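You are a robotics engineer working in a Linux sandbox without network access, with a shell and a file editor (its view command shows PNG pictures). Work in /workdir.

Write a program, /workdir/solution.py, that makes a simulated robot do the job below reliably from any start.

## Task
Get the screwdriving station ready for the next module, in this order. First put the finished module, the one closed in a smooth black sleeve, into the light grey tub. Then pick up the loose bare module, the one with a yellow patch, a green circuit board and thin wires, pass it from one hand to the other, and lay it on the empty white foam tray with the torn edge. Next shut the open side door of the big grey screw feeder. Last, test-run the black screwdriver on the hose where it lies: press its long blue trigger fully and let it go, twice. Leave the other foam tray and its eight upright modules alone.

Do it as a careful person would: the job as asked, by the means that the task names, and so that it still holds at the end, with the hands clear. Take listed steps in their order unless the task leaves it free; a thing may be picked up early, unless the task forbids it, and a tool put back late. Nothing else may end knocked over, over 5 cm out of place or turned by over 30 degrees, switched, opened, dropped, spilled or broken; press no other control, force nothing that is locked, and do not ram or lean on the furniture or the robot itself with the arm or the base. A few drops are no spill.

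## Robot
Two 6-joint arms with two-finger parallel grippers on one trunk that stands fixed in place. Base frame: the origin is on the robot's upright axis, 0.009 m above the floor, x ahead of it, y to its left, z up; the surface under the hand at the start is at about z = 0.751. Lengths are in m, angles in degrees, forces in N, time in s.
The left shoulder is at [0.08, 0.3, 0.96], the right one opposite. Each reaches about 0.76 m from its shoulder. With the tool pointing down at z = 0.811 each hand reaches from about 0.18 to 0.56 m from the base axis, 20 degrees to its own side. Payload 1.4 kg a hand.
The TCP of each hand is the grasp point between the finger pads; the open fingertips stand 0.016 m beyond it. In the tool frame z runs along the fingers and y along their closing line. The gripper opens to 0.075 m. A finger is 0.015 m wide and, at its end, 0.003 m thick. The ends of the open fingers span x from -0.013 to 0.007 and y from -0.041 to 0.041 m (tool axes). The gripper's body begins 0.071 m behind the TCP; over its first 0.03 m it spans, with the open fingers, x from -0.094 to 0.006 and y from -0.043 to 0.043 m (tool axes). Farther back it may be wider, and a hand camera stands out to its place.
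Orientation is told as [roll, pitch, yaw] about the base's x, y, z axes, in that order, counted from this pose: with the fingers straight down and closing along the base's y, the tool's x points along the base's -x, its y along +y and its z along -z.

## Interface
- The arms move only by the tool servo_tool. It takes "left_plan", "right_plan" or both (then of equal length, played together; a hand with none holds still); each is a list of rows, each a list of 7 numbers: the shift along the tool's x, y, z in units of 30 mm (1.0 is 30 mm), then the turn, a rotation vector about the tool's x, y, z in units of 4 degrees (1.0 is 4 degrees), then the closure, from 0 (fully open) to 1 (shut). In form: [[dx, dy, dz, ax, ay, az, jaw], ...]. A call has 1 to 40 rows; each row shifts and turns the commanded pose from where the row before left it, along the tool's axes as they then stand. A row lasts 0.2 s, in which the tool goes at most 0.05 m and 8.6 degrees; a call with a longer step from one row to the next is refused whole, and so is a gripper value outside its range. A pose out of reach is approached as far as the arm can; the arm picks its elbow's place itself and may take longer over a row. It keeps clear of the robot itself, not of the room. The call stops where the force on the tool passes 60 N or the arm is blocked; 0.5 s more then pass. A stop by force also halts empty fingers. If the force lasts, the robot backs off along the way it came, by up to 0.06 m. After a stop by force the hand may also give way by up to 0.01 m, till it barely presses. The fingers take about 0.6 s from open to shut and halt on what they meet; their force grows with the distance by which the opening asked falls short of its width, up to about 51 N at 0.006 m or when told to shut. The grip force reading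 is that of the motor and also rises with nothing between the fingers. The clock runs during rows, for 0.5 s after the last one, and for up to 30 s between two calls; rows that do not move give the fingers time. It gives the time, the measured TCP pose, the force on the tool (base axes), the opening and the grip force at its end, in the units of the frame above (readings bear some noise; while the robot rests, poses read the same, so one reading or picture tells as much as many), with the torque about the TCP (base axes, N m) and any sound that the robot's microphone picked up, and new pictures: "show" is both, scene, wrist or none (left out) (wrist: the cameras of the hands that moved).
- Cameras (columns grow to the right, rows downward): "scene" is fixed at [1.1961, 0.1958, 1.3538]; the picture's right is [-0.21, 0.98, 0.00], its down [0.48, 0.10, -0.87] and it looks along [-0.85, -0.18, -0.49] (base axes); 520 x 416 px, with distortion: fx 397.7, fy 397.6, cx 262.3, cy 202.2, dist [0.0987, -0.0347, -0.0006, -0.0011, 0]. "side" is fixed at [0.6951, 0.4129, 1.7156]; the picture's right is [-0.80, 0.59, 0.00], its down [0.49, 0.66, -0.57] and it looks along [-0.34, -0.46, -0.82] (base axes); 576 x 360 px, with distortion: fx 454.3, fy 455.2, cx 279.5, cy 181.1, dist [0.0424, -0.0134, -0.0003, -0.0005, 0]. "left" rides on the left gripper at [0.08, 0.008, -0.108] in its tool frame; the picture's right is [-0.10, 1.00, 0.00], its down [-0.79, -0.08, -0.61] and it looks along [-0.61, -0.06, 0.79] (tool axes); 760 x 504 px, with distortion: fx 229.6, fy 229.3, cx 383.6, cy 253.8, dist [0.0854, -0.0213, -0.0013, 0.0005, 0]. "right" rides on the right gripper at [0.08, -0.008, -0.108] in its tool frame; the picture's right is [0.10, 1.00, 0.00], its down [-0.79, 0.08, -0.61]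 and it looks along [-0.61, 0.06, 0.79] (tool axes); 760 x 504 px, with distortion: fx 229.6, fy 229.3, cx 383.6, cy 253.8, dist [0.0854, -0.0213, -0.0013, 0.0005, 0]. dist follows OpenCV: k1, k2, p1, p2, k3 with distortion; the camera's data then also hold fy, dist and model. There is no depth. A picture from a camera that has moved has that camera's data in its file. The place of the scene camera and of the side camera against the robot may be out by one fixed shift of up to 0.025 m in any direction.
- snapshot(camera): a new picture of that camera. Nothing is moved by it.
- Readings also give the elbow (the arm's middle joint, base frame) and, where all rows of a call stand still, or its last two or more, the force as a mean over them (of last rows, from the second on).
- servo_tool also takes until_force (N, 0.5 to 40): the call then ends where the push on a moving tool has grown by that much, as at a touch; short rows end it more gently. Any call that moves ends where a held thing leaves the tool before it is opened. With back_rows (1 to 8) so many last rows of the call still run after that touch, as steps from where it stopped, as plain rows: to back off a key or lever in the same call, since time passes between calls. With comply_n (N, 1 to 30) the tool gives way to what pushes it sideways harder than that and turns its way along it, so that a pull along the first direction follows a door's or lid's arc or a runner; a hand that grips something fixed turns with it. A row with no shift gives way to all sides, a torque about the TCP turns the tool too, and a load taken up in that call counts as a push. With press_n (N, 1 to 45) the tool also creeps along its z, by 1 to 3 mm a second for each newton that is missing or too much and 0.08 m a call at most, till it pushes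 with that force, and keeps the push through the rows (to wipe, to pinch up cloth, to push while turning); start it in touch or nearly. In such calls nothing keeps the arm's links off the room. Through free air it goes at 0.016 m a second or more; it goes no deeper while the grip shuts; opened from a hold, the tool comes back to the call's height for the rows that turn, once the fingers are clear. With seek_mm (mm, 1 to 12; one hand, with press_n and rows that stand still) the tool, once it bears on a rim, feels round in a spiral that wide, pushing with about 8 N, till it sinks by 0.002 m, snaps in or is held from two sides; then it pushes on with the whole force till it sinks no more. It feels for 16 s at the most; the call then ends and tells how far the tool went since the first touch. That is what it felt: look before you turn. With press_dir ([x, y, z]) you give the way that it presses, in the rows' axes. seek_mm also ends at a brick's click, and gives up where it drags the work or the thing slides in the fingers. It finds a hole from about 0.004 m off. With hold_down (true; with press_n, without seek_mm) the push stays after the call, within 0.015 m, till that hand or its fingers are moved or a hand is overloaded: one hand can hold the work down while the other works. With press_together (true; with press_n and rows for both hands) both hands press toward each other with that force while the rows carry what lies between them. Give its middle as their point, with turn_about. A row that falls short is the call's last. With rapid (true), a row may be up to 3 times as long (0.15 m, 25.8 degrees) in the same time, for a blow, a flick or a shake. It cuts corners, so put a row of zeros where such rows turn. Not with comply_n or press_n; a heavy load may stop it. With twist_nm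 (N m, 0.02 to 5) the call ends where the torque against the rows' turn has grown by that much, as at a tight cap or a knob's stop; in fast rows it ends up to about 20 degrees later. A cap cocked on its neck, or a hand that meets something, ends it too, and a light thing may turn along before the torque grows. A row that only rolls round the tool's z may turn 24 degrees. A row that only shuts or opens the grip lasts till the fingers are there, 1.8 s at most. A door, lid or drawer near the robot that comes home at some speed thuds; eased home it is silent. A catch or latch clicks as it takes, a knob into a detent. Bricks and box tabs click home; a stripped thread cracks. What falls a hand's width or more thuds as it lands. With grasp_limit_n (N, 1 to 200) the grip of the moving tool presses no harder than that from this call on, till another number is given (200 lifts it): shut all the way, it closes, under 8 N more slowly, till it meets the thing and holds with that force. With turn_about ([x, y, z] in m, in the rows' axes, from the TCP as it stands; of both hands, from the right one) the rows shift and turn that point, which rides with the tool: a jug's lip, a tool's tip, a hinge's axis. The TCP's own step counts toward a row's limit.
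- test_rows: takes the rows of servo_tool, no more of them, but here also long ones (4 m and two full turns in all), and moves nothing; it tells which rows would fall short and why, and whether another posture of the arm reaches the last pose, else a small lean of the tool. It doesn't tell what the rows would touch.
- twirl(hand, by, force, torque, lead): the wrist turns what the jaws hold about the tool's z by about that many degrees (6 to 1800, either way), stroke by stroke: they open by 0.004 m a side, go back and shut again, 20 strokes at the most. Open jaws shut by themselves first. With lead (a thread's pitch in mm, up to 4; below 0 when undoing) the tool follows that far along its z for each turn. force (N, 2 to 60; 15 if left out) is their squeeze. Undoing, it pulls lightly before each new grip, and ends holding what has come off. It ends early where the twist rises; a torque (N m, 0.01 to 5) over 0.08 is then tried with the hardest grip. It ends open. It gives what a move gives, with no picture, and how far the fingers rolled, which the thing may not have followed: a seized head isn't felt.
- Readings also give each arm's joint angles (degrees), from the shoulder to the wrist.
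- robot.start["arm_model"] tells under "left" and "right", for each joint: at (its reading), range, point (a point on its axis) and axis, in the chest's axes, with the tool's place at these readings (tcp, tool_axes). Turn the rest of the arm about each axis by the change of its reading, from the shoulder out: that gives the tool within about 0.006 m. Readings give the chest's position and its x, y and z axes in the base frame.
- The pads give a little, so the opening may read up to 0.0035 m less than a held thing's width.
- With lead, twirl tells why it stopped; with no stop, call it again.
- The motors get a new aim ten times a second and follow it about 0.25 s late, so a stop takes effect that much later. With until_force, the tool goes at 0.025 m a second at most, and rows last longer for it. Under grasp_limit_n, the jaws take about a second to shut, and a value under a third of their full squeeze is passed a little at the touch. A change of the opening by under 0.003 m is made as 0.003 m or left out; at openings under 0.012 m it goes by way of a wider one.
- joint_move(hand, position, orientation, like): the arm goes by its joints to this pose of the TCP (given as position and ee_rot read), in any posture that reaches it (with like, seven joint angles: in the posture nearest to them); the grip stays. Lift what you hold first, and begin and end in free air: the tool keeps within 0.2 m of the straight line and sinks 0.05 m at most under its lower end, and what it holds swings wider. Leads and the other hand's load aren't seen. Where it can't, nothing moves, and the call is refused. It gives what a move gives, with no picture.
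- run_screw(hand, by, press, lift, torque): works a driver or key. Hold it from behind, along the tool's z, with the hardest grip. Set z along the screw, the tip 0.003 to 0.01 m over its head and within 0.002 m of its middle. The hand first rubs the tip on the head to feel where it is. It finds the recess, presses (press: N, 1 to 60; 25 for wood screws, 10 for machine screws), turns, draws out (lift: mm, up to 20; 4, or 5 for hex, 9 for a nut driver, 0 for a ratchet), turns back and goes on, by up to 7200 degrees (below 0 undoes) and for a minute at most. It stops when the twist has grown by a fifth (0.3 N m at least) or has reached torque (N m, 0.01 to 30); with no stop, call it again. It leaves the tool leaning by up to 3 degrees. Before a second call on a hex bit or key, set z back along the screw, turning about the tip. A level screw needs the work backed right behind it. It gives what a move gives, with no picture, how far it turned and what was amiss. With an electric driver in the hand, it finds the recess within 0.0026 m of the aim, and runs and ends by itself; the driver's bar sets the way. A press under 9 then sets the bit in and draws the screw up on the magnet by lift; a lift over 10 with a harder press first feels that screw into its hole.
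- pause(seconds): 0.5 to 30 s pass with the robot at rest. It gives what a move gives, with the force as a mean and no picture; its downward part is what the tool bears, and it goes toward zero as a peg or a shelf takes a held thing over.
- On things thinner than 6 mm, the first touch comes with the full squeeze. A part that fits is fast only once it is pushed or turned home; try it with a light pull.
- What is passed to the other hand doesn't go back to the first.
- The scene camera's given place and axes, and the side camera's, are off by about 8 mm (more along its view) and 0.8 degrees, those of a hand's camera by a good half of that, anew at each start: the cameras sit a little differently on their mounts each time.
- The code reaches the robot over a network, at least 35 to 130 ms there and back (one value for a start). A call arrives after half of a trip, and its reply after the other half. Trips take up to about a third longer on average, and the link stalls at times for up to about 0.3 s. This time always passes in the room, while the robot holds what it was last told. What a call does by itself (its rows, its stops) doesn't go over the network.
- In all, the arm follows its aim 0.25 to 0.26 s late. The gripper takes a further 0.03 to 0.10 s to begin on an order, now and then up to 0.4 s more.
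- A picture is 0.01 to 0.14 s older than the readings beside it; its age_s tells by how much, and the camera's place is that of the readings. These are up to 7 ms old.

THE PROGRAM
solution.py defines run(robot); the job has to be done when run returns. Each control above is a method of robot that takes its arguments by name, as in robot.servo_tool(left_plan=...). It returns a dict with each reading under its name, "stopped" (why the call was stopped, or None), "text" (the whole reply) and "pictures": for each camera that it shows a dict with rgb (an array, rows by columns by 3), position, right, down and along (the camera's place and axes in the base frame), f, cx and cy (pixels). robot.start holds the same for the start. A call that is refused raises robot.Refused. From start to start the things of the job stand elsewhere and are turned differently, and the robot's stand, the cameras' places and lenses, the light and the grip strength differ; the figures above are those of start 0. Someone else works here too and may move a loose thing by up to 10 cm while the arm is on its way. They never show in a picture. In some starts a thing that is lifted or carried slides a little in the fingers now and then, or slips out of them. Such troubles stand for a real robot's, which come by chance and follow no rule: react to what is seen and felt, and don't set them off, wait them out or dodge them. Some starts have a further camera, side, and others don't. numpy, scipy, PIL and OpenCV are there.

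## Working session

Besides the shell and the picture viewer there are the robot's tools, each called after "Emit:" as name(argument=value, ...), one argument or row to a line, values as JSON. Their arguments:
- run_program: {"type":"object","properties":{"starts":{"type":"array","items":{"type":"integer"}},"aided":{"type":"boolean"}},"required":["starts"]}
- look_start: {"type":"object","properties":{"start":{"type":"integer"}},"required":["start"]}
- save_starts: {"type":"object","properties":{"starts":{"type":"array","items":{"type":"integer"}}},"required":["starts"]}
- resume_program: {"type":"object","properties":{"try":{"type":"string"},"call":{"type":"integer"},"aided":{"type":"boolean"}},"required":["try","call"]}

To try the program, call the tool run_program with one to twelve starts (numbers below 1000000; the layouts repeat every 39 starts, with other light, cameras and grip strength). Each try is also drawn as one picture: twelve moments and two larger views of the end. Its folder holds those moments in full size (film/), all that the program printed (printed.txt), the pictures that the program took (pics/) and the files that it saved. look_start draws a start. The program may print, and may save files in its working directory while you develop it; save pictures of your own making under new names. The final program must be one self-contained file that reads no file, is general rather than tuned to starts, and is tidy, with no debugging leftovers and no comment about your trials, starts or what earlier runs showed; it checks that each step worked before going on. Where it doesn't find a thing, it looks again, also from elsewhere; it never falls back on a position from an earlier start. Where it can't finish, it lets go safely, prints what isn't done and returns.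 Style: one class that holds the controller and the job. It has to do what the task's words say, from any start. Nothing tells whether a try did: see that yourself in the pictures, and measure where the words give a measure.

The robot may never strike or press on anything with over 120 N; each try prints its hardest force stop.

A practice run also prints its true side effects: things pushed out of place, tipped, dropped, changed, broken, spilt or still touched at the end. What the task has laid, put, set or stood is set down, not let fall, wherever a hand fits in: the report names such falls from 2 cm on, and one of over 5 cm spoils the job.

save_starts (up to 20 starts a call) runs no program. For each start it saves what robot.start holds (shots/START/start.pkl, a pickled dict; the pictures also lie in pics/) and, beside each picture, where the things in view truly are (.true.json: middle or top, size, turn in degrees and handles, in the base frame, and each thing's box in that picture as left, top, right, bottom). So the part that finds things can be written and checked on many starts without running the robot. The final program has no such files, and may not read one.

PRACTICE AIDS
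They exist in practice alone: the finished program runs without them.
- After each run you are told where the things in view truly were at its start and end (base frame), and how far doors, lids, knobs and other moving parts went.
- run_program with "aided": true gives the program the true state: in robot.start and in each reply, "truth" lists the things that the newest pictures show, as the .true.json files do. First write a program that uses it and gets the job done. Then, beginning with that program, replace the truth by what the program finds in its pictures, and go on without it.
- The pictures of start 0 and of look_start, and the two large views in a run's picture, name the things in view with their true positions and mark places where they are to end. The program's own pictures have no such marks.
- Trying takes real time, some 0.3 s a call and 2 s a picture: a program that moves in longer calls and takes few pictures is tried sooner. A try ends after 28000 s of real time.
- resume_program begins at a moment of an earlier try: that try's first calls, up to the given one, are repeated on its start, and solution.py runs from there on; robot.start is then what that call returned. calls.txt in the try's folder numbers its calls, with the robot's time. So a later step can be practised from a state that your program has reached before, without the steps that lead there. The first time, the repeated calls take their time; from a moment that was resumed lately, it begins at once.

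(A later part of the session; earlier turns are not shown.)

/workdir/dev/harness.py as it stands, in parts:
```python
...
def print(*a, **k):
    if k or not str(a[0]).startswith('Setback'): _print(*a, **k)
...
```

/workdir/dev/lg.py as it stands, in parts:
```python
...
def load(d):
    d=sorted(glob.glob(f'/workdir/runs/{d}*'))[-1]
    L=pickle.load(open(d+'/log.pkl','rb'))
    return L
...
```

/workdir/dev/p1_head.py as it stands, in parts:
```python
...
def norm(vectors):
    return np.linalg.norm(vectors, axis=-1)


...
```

Emit:
run_program(
  starts=[202045,104608,595309,966944,819191,350048,432370,865258],
)

```text
start 202045: the program ran to its end; ended at 363 s after 167 calls; force stops 0; side effects: none; picture: runs/047_start202045/film.png
truly, at the start (base frame, m): sleeved module middle [0.35, -0.199, 0.762], turned -64.0 degrees; pass tub middle [0.472, -0.097, 0.769], turned 161.0 degrees; electronics module middle [0.344, -0.075, 0.762], turned 161.0 degrees; torn foam tray middle [0.631, -0.158, 0.76], turned -98.0 degrees; separator door middle [0.616, -0.315, 0.967], turned to 40.0 degrees (shut 0.0, open 110.0); screwdriver trigger middle [0.427, -0.367, 0.796], turned to -0.0 degrees (shut 0.0, open 3.0); auto-feed screwdriver middle [0.471, -0.319, 0.775], turned -144.0 degrees; clear screw tube middle [0.488, -0.367, 0.816]; screwdriver direction switch middle [0.375, -0.4, 0.793], slid to -0.004 (shut -0.004, open 0.004); screwdriver hose bundle middle [0.495, -0.484, 0.761]; vibration dial middle [0.591, -0.423, 1.061], turned to 0.0 degrees (shut -110.0, open 110.0); screw feeder middle [0.693, -0.476, 0.903], turned -177.0 degrees; round sticker middle [0.599, 0.064, 0.753], turned -24.0 degrees; manual feed button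 middle [0.724, -0.349, 0.811], slid to -0.0 (shut 0.0, open 0.002); module holder middle [0.566, 0.576, 0.767], turned -91.0 degrees; change bit button middle [0.722, -0.349, 0.785], slid to -0.0 (shut 0.0, open 0.002)
truly, at the end (base frame, m): sleeved module middle [0.472, -0.099, 0.765], turned 71.0 degrees; pass tub middle [0.472, -0.097, 0.769], turned 161.0 degrees; electronics module middle [0.642, -0.149, 0.776], turned 12.0 degrees; torn foam tray middle [0.631, -0.158, 0.76], turned -98.0 degrees; separator door middle [0.604, -0.356, 0.967], turned to 0.0 degrees (shut 0.0, open 110.0); screwdriver trigger middle [0.427, -0.367, 0.796], turned to -0.0 degrees (shut 0.0, open 3.0); screwdriver direction switch middle [0.375, -0.4, 0.793], slid to -0.004 (shut -0.004, open 0.004); clear screw tube middle [0.488, -0.367, 0.816]; auto-feed screwdriver middle [0.471, -0.319, 0.775], turned -144.0 degrees; screwdriver hose bundle middle [0.495, -0.484, 0.761]; feeder power switch middle [0.56, -0.492, 1.068], turned to 24.0 degrees (shut -24.0, open 24.0); vibration dial middle [0.591, -0.423, 1.061], turned to -0.0 degrees (shut -110.0, open 110.0); module holder middle [0.566, 0.576, 0.767], turned -91.0 degrees; counter reset button middle [0.629, -0.484, 1.055], slid to -0.0 (shut 0.0, open 0.002)
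truly, parts that move: separator door turns from 0 (shut) to 110 (open) degrees: 40 at the start, 0 to 40 on the way, 0 at the end; screwdriver trigger turns from 0 (shut) to 3 (open) degrees: -0 at the start, -0 to 3.4 on the way, -0 at the end; screwdriver direction switch slides from -4 (shut) to 4 (open) mm: -4 at the start, -4 to -4 on the way, -4 at the end; vibration dial turns from -110 (shut) to 110 (open) degrees: 0 at the start, 0 to 0 on the way, -0 at the end; manual feed button slides from 0 (shut) to 2 (open) mm: -0 at the start, -0 to -0 on the way, -0 at the end; change bit button slides from 0 (shut) to 2 (open) mm: -0 at the start, -0 to -0 on the way, -0 at the end; feeder power switch turns from -24 (shut) to 24 (open) degrees: 24 at the start, 24 to 24 on the way, 24 at the end; hopper lid turns from 0 (shut) to 108 (open) degrees: -0 at the start, -0 to -0 on the way, -0 at the end
Setback: the bare module is not where it was.
The job is done.

start 104608: the program ran to its end; ended at 380 s after 196 calls; force stops 0; side effects: none; picture: runs/047_start104608/film.png
truly, at the start (base frame, m): sleeved module middle [0.53, -0.074, 0.762], turned -14.0 degrees; pass tub middle [0.438, 0.268, 0.772], turned -52.0 degrees; electronics module middle [0.463, -0.024, 0.763], turned 64.0 degrees; torn foam tray middle [0.733, 0.276, 0.761], turned 63.0 degrees; separator door middle [0.79, 0.056, 0.968], turned to 40.0 degrees (shut 0.0, open 110.0); screwdriver trigger middle [0.708, -0.123, 0.796], turned to -0.0 degrees (shut 0.0, open 3.0); tape strip middle [0.501, 0.208, 0.754], turned -45.0 degrees; screwdriver direction switch middle [0.7, -0.184, 0.794], slid to -0.004 (shut -0.004, open 0.004); reject tub middle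 [0.31, 0.664, 0.772], turned -40.0 degrees; auto-feed screwdriver middle [0.7, -0.058, 0.776], turned -94.0 degrees; clear screw tube middle [0.747, -0.076, 0.817]; module holder middle [0.073, 0.589, 0.768], turned -41.0 degrees
truly, at the end (base frame, m): sleeved module middle [0.44, 0.271, 0.766], turned 50.0 degrees; pass tub middle [0.438, 0.268, 0.772], turned -52.0 degrees; electronics module middle [0.733, 0.281, 0.777], turned -4.0 degrees; torn foam tray middle [0.733, 0.276, 0.761], turned 63.0 degrees; separator door middle [0.814, 0.02, 0.968], turned to 0.0 degrees (shut 0.0, open 110.0); screwdriver trigger middle [0.708, -0.123, 0.796], turned to -0.0 degrees (shut 0.0, open 3.0); module holder middle [0.073, 0.589, 0.768], turned -41.0 degrees; reject tub middle [0.31, 0.664, 0.772], turned -40.0 degrees; test button middle [0.139, 0.769, 0.816], slid to -0.0 (shut 0.0, open 0.002); module tester middle [0.144, 0.806, 0.796], turned -44.0 degrees; tape strip middle [0.501, 0.208, 0.754], turned -45.0 degrees
truly, parts that move: separator door turns from 0 (shut) to 110 (open) degrees: 40 at the start, -0 to 40 on the way, 0 at the end; screwdriver trigger turns from 0 (shut) to 3 (open) degrees: -0 at the start, -0 to 3.4 on the way, -0 at the end; screwdriver direction switch slides from -4 (shut) to 4 (open) mm: -4 at the start, -4 to -4 on the way, -4 at the end; tester power switch turns from -24 (shut) to 24 (open) degrees: -24 at the start, -24 to -24 on the way, -24 at the end; test button slides from 0 (shut) to 2 (open) mm: -0 at the start, -0 to -0 on the way, -0 at the end; tester lid turns from 0 (shut) to 105 (open) degrees: 105 at the start, 105 to 105 on the way, 105 at the end; belt stop button slides from 0 (shut) to 2 (open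) mm: -0 at the start, -0 to -0 on the way, -0 at the end; manual feed button slides from 0 (shut) to 2 (open) mm: -0 at the start, -0 to -0 on the way, -0 at the end
The job is done.

start 595309: the program ran to its end; ended at 289 s after 142 calls; force stops 0; side effects: none; picture: runs/047_start595309/film.png
truly, at the start (base frame, m): sleeved module middle [0.328, -0.193, 0.769], turned -66.0 degrees; pass tub middle [0.402, -0.016, 0.776], turned -75.0 degrees; electronics module middle [0.264, -0.033, 0.769], turned -124.0 degrees; torn foam tray middle [0.604, -0.068, 0.768], turned 9.0 degrees; separator door middle [0.594, -0.311, 0.974], turned to 45.4 degrees (shut 0.0, open 110.0); screwdriver trigger middle [0.4, -0.363, 0.803], turned to -0.0 degrees (shut 0.0, open 3.0); screwdriver direction switch middle [0.347, -0.394, 0.8], slid to -0.004 (shut -0.004, open 0.004); auto-feed screwdriver middle [0.445, -0.316, 0.782], turned -146.0 degrees; clear screw tube middle [0.461, -0.364, 0.823]; screwdriver hose bundle middle [0.457, -0.483, 0.768]; round sticker middle [0.583, 0.064, 0.761], turned -26.0 degrees; vibration dial middle [0.563, -0.423, 1.069], turned to 0.0 degrees (shut -110.0, open 110.0); module holder middle [0.564, 0.577, 0.774], turned -93.0 degrees; tape strip middle [0.531, 0.005, 0.761], turned -96.0 degrees; feeder power switch middle [0.53, -0.491, 1.075], turned to 24.0 degrees (shut -24.0, open 24.0); screw feeder middle [0.663, -0.479, 0.91], turned -179.0 degrees
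truly, at the end (base frame, m): sleeved module middle [0.401, -0.018, 0.773], turned 11.0 degrees; pass tub middle [0.402, -0.016, 0.776], turned -75.0 degrees; electronics module middle [0.608, -0.063, 0.783], turned -62.0 degrees; torn foam tray middle [0.604, -0.068, 0.768], turned 9.0 degrees; separator door middle [0.577, -0.356, 0.974], turned to -0.0 degrees (shut 0.0, open 110.0); screwdriver trigger middle [0.4, -0.363, 0.803], turned to -0.0 degrees (shut 0.0, open 3.0); screwdriver direction switch middle [0.347, -0.394, 0.8], slid to -0.004 (shut -0.004, open 0.004); clear screw tube middle [0.461, -0.364, 0.823]; screwdriver hose bundle middle [0.457, -0.483, 0.768]; auto-feed screwdriver middle [0.445, -0.316, 0.782], turned -146.0 degrees; feeder power switch middle [0.53, -0.491, 1.075], turned to 24.0 degrees (shut -24.0, open 24.0); vibration dial middle [0.563, -0.423, 1.069], turned to 0.0 degrees (shut -110.0, open 110.0); counter reset button middle [0.599, -0.484, 1.062], slid to -0.0 (shut 0.0, open 0.002); screw feeder middle [0.663, -0.479, 0.91], turned -179.0 degrees
truly, parts that move: separator door turns from 0 (shut) to 110 (open) degrees: 45.4 at the start, -0 to 45.4 on the way, -0 at the end; screwdriver trigger turns from 0 (shut) to 3 (open) degrees: -0 at the start, -0 to 3.4 on the way, -0 at the end; screwdriver direction switch slides from -4 (shut) to 4 (open) mm: -4 at the start, -4 to -4 on the way, -4 at the end; vibration dial turns from -110 (shut) to 110 (open) degrees: 0 at the start, 0 to 0 on the way, 0 at the end; feeder power switch turns from -24 (shut) to 24 (open) degrees: 24 at the start, 24 to 24 on the way, 24 at the end; counter reset button slides from 0 (shut) to 2 (open) mm: -0 at the start, -0 to -0 on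 the way, -0 at the end; manual feed button slides from 0 (shut) to 2 (open) mm: -0 at the start, -0 to -0 on the way, -0 at the end; change bit button slides from 0 (shut) to 2 (open) mm: -0 at the start, -0 to -0 on the way, -0 at the end
The job is done.

start 966944: the program ran to its end; ended at 373 s after 171 calls; force stops 0; side effects: none; picture: runs/047_start966944/film.png
truly, at the start (base frame, m): sleeved module middle [0.38, -0.187, 0.771], turned -64.0 degrees; pass tub middle [0.398, -0.013, 0.779], turned 173.0 degrees; electronics module middle [0.289, -0.126, 0.772], turned -165.0 degrees; torn foam tray middle [0.692, 0.001, 0.77], turned -157.0 degrees; separator door middle [0.652, -0.296, 0.977], turned to 47.0 degrees (shut 0.0, open 110.0); screwdriver trigger middle [0.457, -0.355, 0.806], turned to -0.0 degrees (shut 0.0, open 3.0); screwdriver direction switch middle [0.406, -0.388, 0.803], slid to -0.004 (shut -0.004, open 0.004); auto-feed screwdriver middle [0.502, -0.307, 0.785], turned -144.0 degrees; clear screw tube middle [0.519, -0.355, 0.826]; screwdriver hose bundle middle [0.52, -0.46, 0.77]; vibration dial middle [0.622, -0.41, 1.071], turned to 0.0 degrees (shut -110.0, open 110.0); feeder power switch middle [0.592, -0.479, 1.078], turned to 24.0 degrees (shut -24.0, open 24.0); round sticker middle [0.627, 0.077, 0.763], turned -24.0 degrees; screw feeder middle [0.724, -0.463, 0.913], turned -177.0 degrees; tape strip middle [0.577, 0.016, 0.763], turned -94.0 degrees; counter reset button middle [0.66, -0.47, 1.065], slid to -0.0 (shut 0.0, open 0.002)
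truly, at the end (base frame, m): sleeved module middle [0.397, -0.011, 0.775], turned 90.0 degrees; pass tub middle [0.398, -0.013, 0.779], turned 173.0 degrees; electronics module middle [0.693, 0.006, 0.786], turned 45.0 degrees; torn foam tray middle [0.692, 0.001, 0.77], turned -157.0 degrees; separator door middle [0.635, -0.343, 0.977], turned to 0.0 degrees (shut 0.0, open 110.0); screwdriver trigger middle [0.457, -0.355, 0.806], turned to -0.0 degrees (shut 0.0, open 3.0); screwdriver direction switch middle [0.406, -0.388, 0.803], slid to -0.004 (shut -0.004, open 0.004); clear screw tube middle [0.519, -0.355, 0.826]; auto-feed screwdriver middle [0.502, -0.307, 0.785], turned -144.0 degrees; screwdriver hose bundle middle [0.52, -0.46, 0.77]; feeder power switch middle [0.592, -0.479, 1.078], turned to 24.0 degrees (shut -24.0, open 24.0); vibration dial middle [0.622, -0.41, 1.071], turned to -0.0 degrees (shut -110.0, open 110.0)
truly, parts that move: separator door turns from 0 (shut) to 110 (open) degrees: 47 at the start, 0 to 47 on the way, 0 at the end; screwdriver trigger turns from 0 (shut) to 3 (open) degrees: -0 at the start, -0 to 3.4 on the way, -0 at the end; screwdriver direction switch slides from -4 (shut) to 4 (open) mm: -4 at the start, -4 to -4 on the way, -4 at the end; vibration dial turns from -110 (shut) to 110 (open) degrees: 0 at the start, 0 to 0 on the way, -0 at the end; feeder power switch turns from -24 (shut) to 24 (open) degrees: 24 at the start, 24 to 24 on the way, 24 at the end; counter reset button slides from 0 (shut) to 2 (open) mm: -0 at the start, -0 to -0 on the way, -0 at the end; manual feed button slides from 0 (shut) to 2 (open) mm: -0 at the start, -0 to -0 on the way, -0 at the end; change bit button slides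 from 0 (shut) to 2 (open) mm: -0 at the start, -0 to -0 on the way, -0 at the end
Setback: the fingers didn't get around the bare module.
The job is done.

start 819191: the program ran to its end; ended at 355 s after 184 calls; force stops 0; side effects: none; picture: runs/047_start819191/film.png
truly, at the start (base frame, m): sleeved module middle [0.534, -0.003, 0.767], turned -18.0 degrees; pass tub middle [0.387, 0.362, 0.775], turned -95.0 degrees; electronics module middle [0.541, 0.203, 0.768], turned -17.0 degrees; torn foam tray middle [0.762, 0.351, 0.766], turned -124.0 degrees; separator door middle [0.801, 0.111, 0.973], turned to 40.0 degrees (shut 0.0, open 110.0); screwdriver trigger middle [0.709, -0.063, 0.801], turned to -0.0 degrees (shut 0.0, open 3.0); tape strip middle [0.523, 0.28, 0.759], turned -48.0 degrees; round sticker middle [0.514, 0.359, 0.759], turned 22.0 degrees; screwdriver direction switch middle [0.697, -0.123, 0.799], slid to -0.004 (shut -0.004, open 0.004); auto-feed screwdriver middle [0.705, 0.003, 0.781], turned -98.0 degrees
truly, at the end (base frame, m): sleeved module middle [0.386, 0.36, 0.771], turned -10.0 degrees; pass tub middle [0.387, 0.362, 0.775], turned -95.0 degrees; electronics module middle [0.776, 0.354, 0.782], turned -8.0 degrees; torn foam tray middle [0.762, 0.351, 0.766], turned -124.0 degrees; separator door middle [0.823, 0.074, 0.973], turned to 0.0 degrees (shut 0.0, open 110.0); screwdriver trigger middle [0.709, -0.063, 0.801], turned to -0.0 degrees (shut 0.0, open 3.0); module holder middle [0.119, 0.687, 0.775], turned -45.0 degrees; reject tub middle [0.36, 0.748, 0.775], turned -44.0 degrees; test button middle [0.196, 0.863, 0.82], slid to -0.0 (shut 0.0, open 0.002); tape strip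 middle [0.523, 0.28, 0.759], turned -48.0 degrees
truly, parts that move: separator door turns from 0 (shut) to 110 (open) degrees: 40 at the start, -0 to 40 on the way, 0 at the end; screwdriver trigger turns from 0 (shut) to 3 (open) degrees: -0 at the start, -0 to 3.4 on the way, -0 at the end; screwdriver direction switch slides from -4 (shut) to 4 (open) mm: -4 at the start, -4 to -4 on the way, -4 at the end; manual feed button slides from 0 (shut) to 2 (open) mm: -0 at the start, -0 to -0 on the way, -0 at the end; change bit button slides from 0 (shut) to 2 (open) mm: -0 at the start, -0 to -0 on the way, -0 at the end; vibration dial turns from -110 (shut) to 110 (open) degrees: 0 at the start, 0 to 0 on the way, -0 at the end; hopper lid turns from 0 (shut) to 108 (open) degrees: -0 at the start, -0 to -0 on the way, -0 at the end; tester power switch turns from -24 (shut) to 24 (open) degrees: -24 at the start, -24 to -24 on the way, -24 at the end
The job is done.

start 350048: the program ran to its end; ended at 350 s after 180 calls; force stops 0; side effects: none; picture: runs/047_start350048/film.png
truly, at the start (base frame, m): sleeved module middle [0.416, -0.11, 0.768], turned -55.0 degrees; pass tub middle [0.513, 0.253, 0.777], turned -48.0 degrees; electronics module middle [0.356, -0.036, 0.768], turned 19.0 degrees; torn foam tray middle [0.711, 0.09, 0.766], turned -63.0 degrees; separator door middle [0.695, -0.186, 0.973], turned to 35.0 degrees (shut 0.0, open 110.0); screwdriver trigger middle [0.519, -0.263, 0.802], turned to -0.0 degrees (shut 0.0, open 3.0); screwdriver direction switch middle [0.473, -0.303, 0.799], slid to -0.004 (shut -0.004, open 0.004); auto-feed screwdriver middle [0.555, -0.208, 0.781], turned -135.0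 degrees; clear screw tube middle [0.579, -0.253, 0.822]; screwdriver hose bundle middle [0.603, -0.375, 0.766]; round sticker middle [0.618, 0.191, 0.759], turned -15.0 degrees; tape strip middle [0.578, 0.123, 0.759], turned -85.0 degrees; feeder power switch middle [0.671, -0.364, 1.074], turned to 24.0 degrees (shut -24.0, open 24.0); vibration dial middle [0.69, -0.291, 1.067], turned to 0.0 degrees (shut -110.0, open 110.0); screw feeder middle [0.799, -0.327, 0.909], turned -168.0 degrees; counter reset button middle [0.737, -0.345, 1.061], slid to -0.0 (shut 0.0, open 0.002)
truly, at the end (base frame, m): sleeved module middle [0.513, 0.253, 0.772], turned 39.0 degrees; pass tub middle [0.513, 0.253, 0.777], turned -48.0 degrees; electronics module middle [0.721, 0.1, 0.782], turned -27.0 degrees; torn foam tray middle [0.711, 0.09, 0.766], turned -63.0 degrees; separator door middle [0.692, -0.223, 0.973], turned to 0.0 degrees (shut 0.0, open 110.0); screwdriver trigger middle [0.519, -0.263, 0.802], turned to -0.0 degrees (shut 0.0, open 3.0); screwdriver direction switch middle [0.473, -0.304, 0.799], slid to -0.004 (shut -0.004, open 0.004); module holder middle [0.503, 0.691, 0.774], turned -82.0 degrees
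truly, parts that move: separator door turns from 0 (shut) to 110 (open) degrees: 35 at the start, 0 to 35 on the way, 0 at the end; screwdriver trigger turns from 0 (shut) to 3 (open) degrees: -0 at the start, -0 to 3.4 on the way, -0 at the end; screwdriver direction switch slides from -4 (shut) to 4 (open) mm: -4 at the start, -4 to -4 on the way, -4 at the end; feeder power switch turns from -24 (shut) to 24 (open) degrees: 24 at the start, 24 to 24 on the way, 24 at the end; vibration dial turns from -110 (shut) to 110 (open) degrees: 0 at the start, 0 to 0 on the way, -0 at the end; counter reset button slides from 0 (shut) to 2 (open) mm: -0 at the start, -0 to -0 on the way, -0 at the end; manual feed button slides from 0 (shut) to 2 (open) mm: -0 at the start, -0 to -0 on the way, -0 at the end; change bit button slides from 0 (shut) to 2 (open) mm: -0 at the start, -0 to -0 on the way, -0 at the end
The job is done.

start 432370: the program ran to its end; ended at 280 s after 143 calls; force stops 0; side effects: none; picture: runs/047_start432370/film.png
truly, at the start (base frame, m): sleeved module middle [0.352, -0.131, 0.766], turned -63.0 degrees; pass tub middle [0.538, 0.168, 0.773], turned -10.0 degrees; electronics module middle [0.351, 0.083, 0.766], turned 116.0 degrees; torn foam tray middle [0.758, -0.078, 0.764], turned 113.0 degrees; separator door middle [0.621, -0.24, 0.971], turned to 40.0 degrees (shut 0.0, open 110.0); screwdriver trigger middle [0.433, -0.297, 0.8], turned to -0.0 degrees (shut 0.0, open 3.0); screwdriver direction switch middle [0.382, -0.331, 0.797], slid to -0.004 (shut -0.004, open 0.004); auto-feed screwdriver middle [0.476, -0.248, 0.779], turned -143.0 degrees; clear screw tube middle [0.494, -0.295, 0.82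]; screwdriver hose bundle middle [0.507, -0.419, 0.765]; tape strip middle [0.545, 0.077, 0.757], turned -93.0 degrees; feeder power switch middle [0.569, -0.418, 1.072], turned to 24.0 degrees (shut -24.0, open 24.0); vibration dial middle [0.599, -0.349, 1.065], turned to 0.0 degrees (shut -110.0, open 110.0); counter reset button middle [0.638, -0.408, 1.059], slid to -0.0 (shut 0.0, open 0.002); screw feeder middle [0.702, -0.399, 0.907], turned -176.0 degrees; module holder middle [0.55, 0.65, 0.772], turned -90.0 degrees
truly, at the end (base frame, m): sleeved module middle [0.538, 0.168, 0.77], turned -89.0 degrees; pass tub middle [0.538, 0.168, 0.773], turned -10.0 degrees; electronics module middle [0.728, -0.072, 0.78], turned 3.0 degrees; torn foam tray middle [0.758, -0.078, 0.764], turned 113.0 degrees; separator door middle [0.61, -0.282, 0.971], turned to 0.0 degrees (shut 0.0, open 110.0); screwdriver trigger middle [0.433, -0.297, 0.8], turned to -0.0 degrees (shut 0.0, open 3.0); screwdriver direction switch middle [0.382, -0.331, 0.797], slid to -0.004 (shut -0.004, open 0.004); screwdriver hose bundle middle [0.507, -0.419, 0.765]; clear screw tube middle [0.494, -0.295, 0.82]; feeder power switch middle [0.569, -0.418, 1.072], turned to 24.0 degrees (shut -24.0, open 24.0); auto-feed screwdriver middle [0.476, -0.248, 0.779], turned -143.0 degrees; vibration dial middle [0.599, -0.349, 1.065], turned to -0.0 degrees (shut -110.0, open 110.0); module holder middle [0.55, 0.65, 0.772], turned -90.0 degrees; counter reset button middle [0.638, -0.408, 1.059], slid to -0.0 (shut 0.0, open 0.002)
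truly, parts that move: separator door turns from 0 (shut) to 110 (open) degrees: 40 at the start, 0 to 40 on the way, 0 at the end; screwdriver trigger turns from 0 (shut) to 3 (open) degrees: -0 at the start, -0 to 3.4 on the way, -0 at the end; screwdriver direction switch slides from -4 (shut) to 4 (open) mm: -4 at the start, -4 to -4 on the way, -4 at the end; feeder power switch turns from -24 (shut) to 24 (open) degrees: 24 at the start, 24 to 24 on the way, 24 at the end; vibration dial turns from -110 (shut) to 110 (open) degrees: 0 at the start, 0 to 0 on the way, -0 at the end; counter reset button slides from 0 (shut) to 2 (open) mm: -0 at the start, -0 to -0 on the way, -0 at the end; manual feed button slides from 0 (shut) to 2 (open) mm: -0 at the start, -0 to -0 on the way, -0 at the end; change bit button slides from 0 (shut) to 2 (open) mm: -0 at the start, -0 to -0 on the way, -0 at the end
The job is done.

start 865258: the program ran to its end; ended at 317 s after 163 calls; force stops 0; side effects: none; picture: runs/047_start865258/film.png
truly, at the start (base frame, m): sleeved module middle [0.425, -0.183, 0.776], turned -61.0 degrees; pass tub middle [0.625, 0.095, 0.786], turned -157.0 degrees; electronics module middle [0.459, -0.074, 0.776], turned 150.0 degrees; torn foam tray middle [0.704, -0.127, 0.775], turned -95.0 degrees; separator door middle [0.702, -0.278, 0.982], turned to 48.1 degrees (shut 0.0, open 110.0); screwdriver trigger middle [0.51, -0.347, 0.81], turned to -0.0 degrees (shut 0.0, open 3.0); auto-feed screwdriver middle [0.552, -0.296, 0.789], turned -141.0 degrees; clear screw tube middle [0.571, -0.343, 0.83]; screwdriver hose bundle middle [0.573, -0.453, 0.775]; vibration dial middle [0.677, -0.394, 1.076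], turned to 0.0 degrees (shut -110.0, open 110.0); feeder power switch middle [0.65, -0.464, 1.082], turned to 24.0 degrees (shut -24.0, open 24.0); tape strip middle [0.613, 0.03, 0.768], turned -92.0 degrees; module holder middle [0.602, 0.603, 0.783], turned -88.0 degrees; screw feeder middle [0.782, -0.442, 0.918], turned -175.0 degrees; counter reset button middle [0.718, -0.452, 1.069], slid to -0.0 (shut 0.0, open 0.002); manual feed button middle [0.806, -0.313, 0.826], slid to -0.0 (shut 0.0, open 0.002)
truly, at the end (base frame, m): sleeved module middle [0.626, 0.092, 0.781], turned -69.0 degrees; pass tub middle [0.63, 0.096, 0.786], turned -156.0 degrees; electronics module middle [0.714, -0.116, 0.79], turned 24.0 degrees; torn foam tray middle [0.704, -0.127, 0.775], turned -95.0 degrees; separator door middle [0.687, -0.327, 0.982], turned to 0.0 degrees (shut 0.0, open 110.0); screwdriver trigger middle [0.51, -0.347, 0.81], turned to -0.0 degrees (shut 0.0, open 3.0); screwdriver direction switch middle [0.46, -0.381, 0.807], slid to -0.004 (shut -0.004, open 0.004); auto-feed screwdriver middle [0.552, -0.296, 0.789], turned -141.0 degrees; clear screw tube middle [0.571, -0.343, 0.831]; screwdriver hose bundle middle [0.573, -0.453, 0.775]; feeder power switch middle [0.65, -0.464, 1.082], turned to 24.0 degrees (shut -24.0, open 24.0)
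truly, parts that move: separator door turns from 0 (shut) to 110 (open) degrees: 48.1 at the start, -0 to 48.1 on the way, 0 at the end; screwdriver trigger turns from 0 (shut) to 3 (open) degrees: -0 at the start, -0 to 3.4 on the way, -0 at the end; vibration dial turns from -110 (shut) to 110 (open) degrees: 0 at the start, 0 to 0 on the way, -0 at the end; feeder power switch turns from -24 (shut) to 24 (open) degrees: 24 at the start, 24 to 24 on the way, 24 at the end; counter reset button slides from 0 (shut) to 2 (open) mm: -0 at the start, -0 to -0 on the way, -0 at the end; manual feed button slides from 0 (shut) to 2 (open) mm: -0 at the start, -0 to -0 on the way, -0 at the end; change bit button slides from 0 (shut) to 2 (open) mm: -0 at the start, -0 to -0 on the way, -0 at the end; screwdriver direction switch slides from -4 (shut) to 4 (open) mm: -4 at the start, -4 to -4 on the way, -4 at the end
The job is done.
```

```bash
cd /workdir; python3 - <<'E'
import glob,json,cv2,numpy as np,os
rows=[]
for d,p in (('runs/047_start966944',(0.289,-0.126,0.772)),('runs/047_start202045',(0.344,-0.075,0.762))):
    T=[]
    for f in sorted(glob.glob(d+'/pics/*.png')):
        n=os.path.basename(f)[:-4]
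        if int(n[:3])<40: continue
        c=json.load(open(f[:-4]+'.json'));A=np.array([c['right'],c['down'],c['along']])
        g=np.arange(-100,100)*0.0012;P=np.dstack([p[0]-g[:,None]+0*g,p[1]-g+0*g[:,None],np.full((200,200),p[2])])
        Q=(P-c['position'])@A.T
        if Q[100,100,2]<.03 or np.linalg.norm(Q[100,100])>.36: continue
        uv=cv2.projectPoints(Q.reshape(-1,3),np.zeros(3),np.zeros(3),np.array([[c['f'],0,c['cx']],[0,c['fy'],c['cy']],[0,0,1]]),np.array(c['dist'])*0)[0].reshape(200,200,2).astype(np.float32)
        if not(0<uv[100,100,0]<760 and 0<uv[100,100,1]<400): continue
        t=cv2.remap(cv2.imread(f),uv,None,cv2.INTER_LINEAR);cv2.putText(t,n,(3,12),0,.4,(0,255,255));T.append(t)
    T=T[:12];T+=[np.zeros_like(T[0])]*(-len(T)%6);rows+=[np.hstack(T[i:i+6]) for i in range(0,len(T),6)];print(d,len(T))
cv2.imwrite('v/endv.png',np.vstack(rows))
E
```

```text
runs/047_start966944 12
runs/047_start202045 12
```

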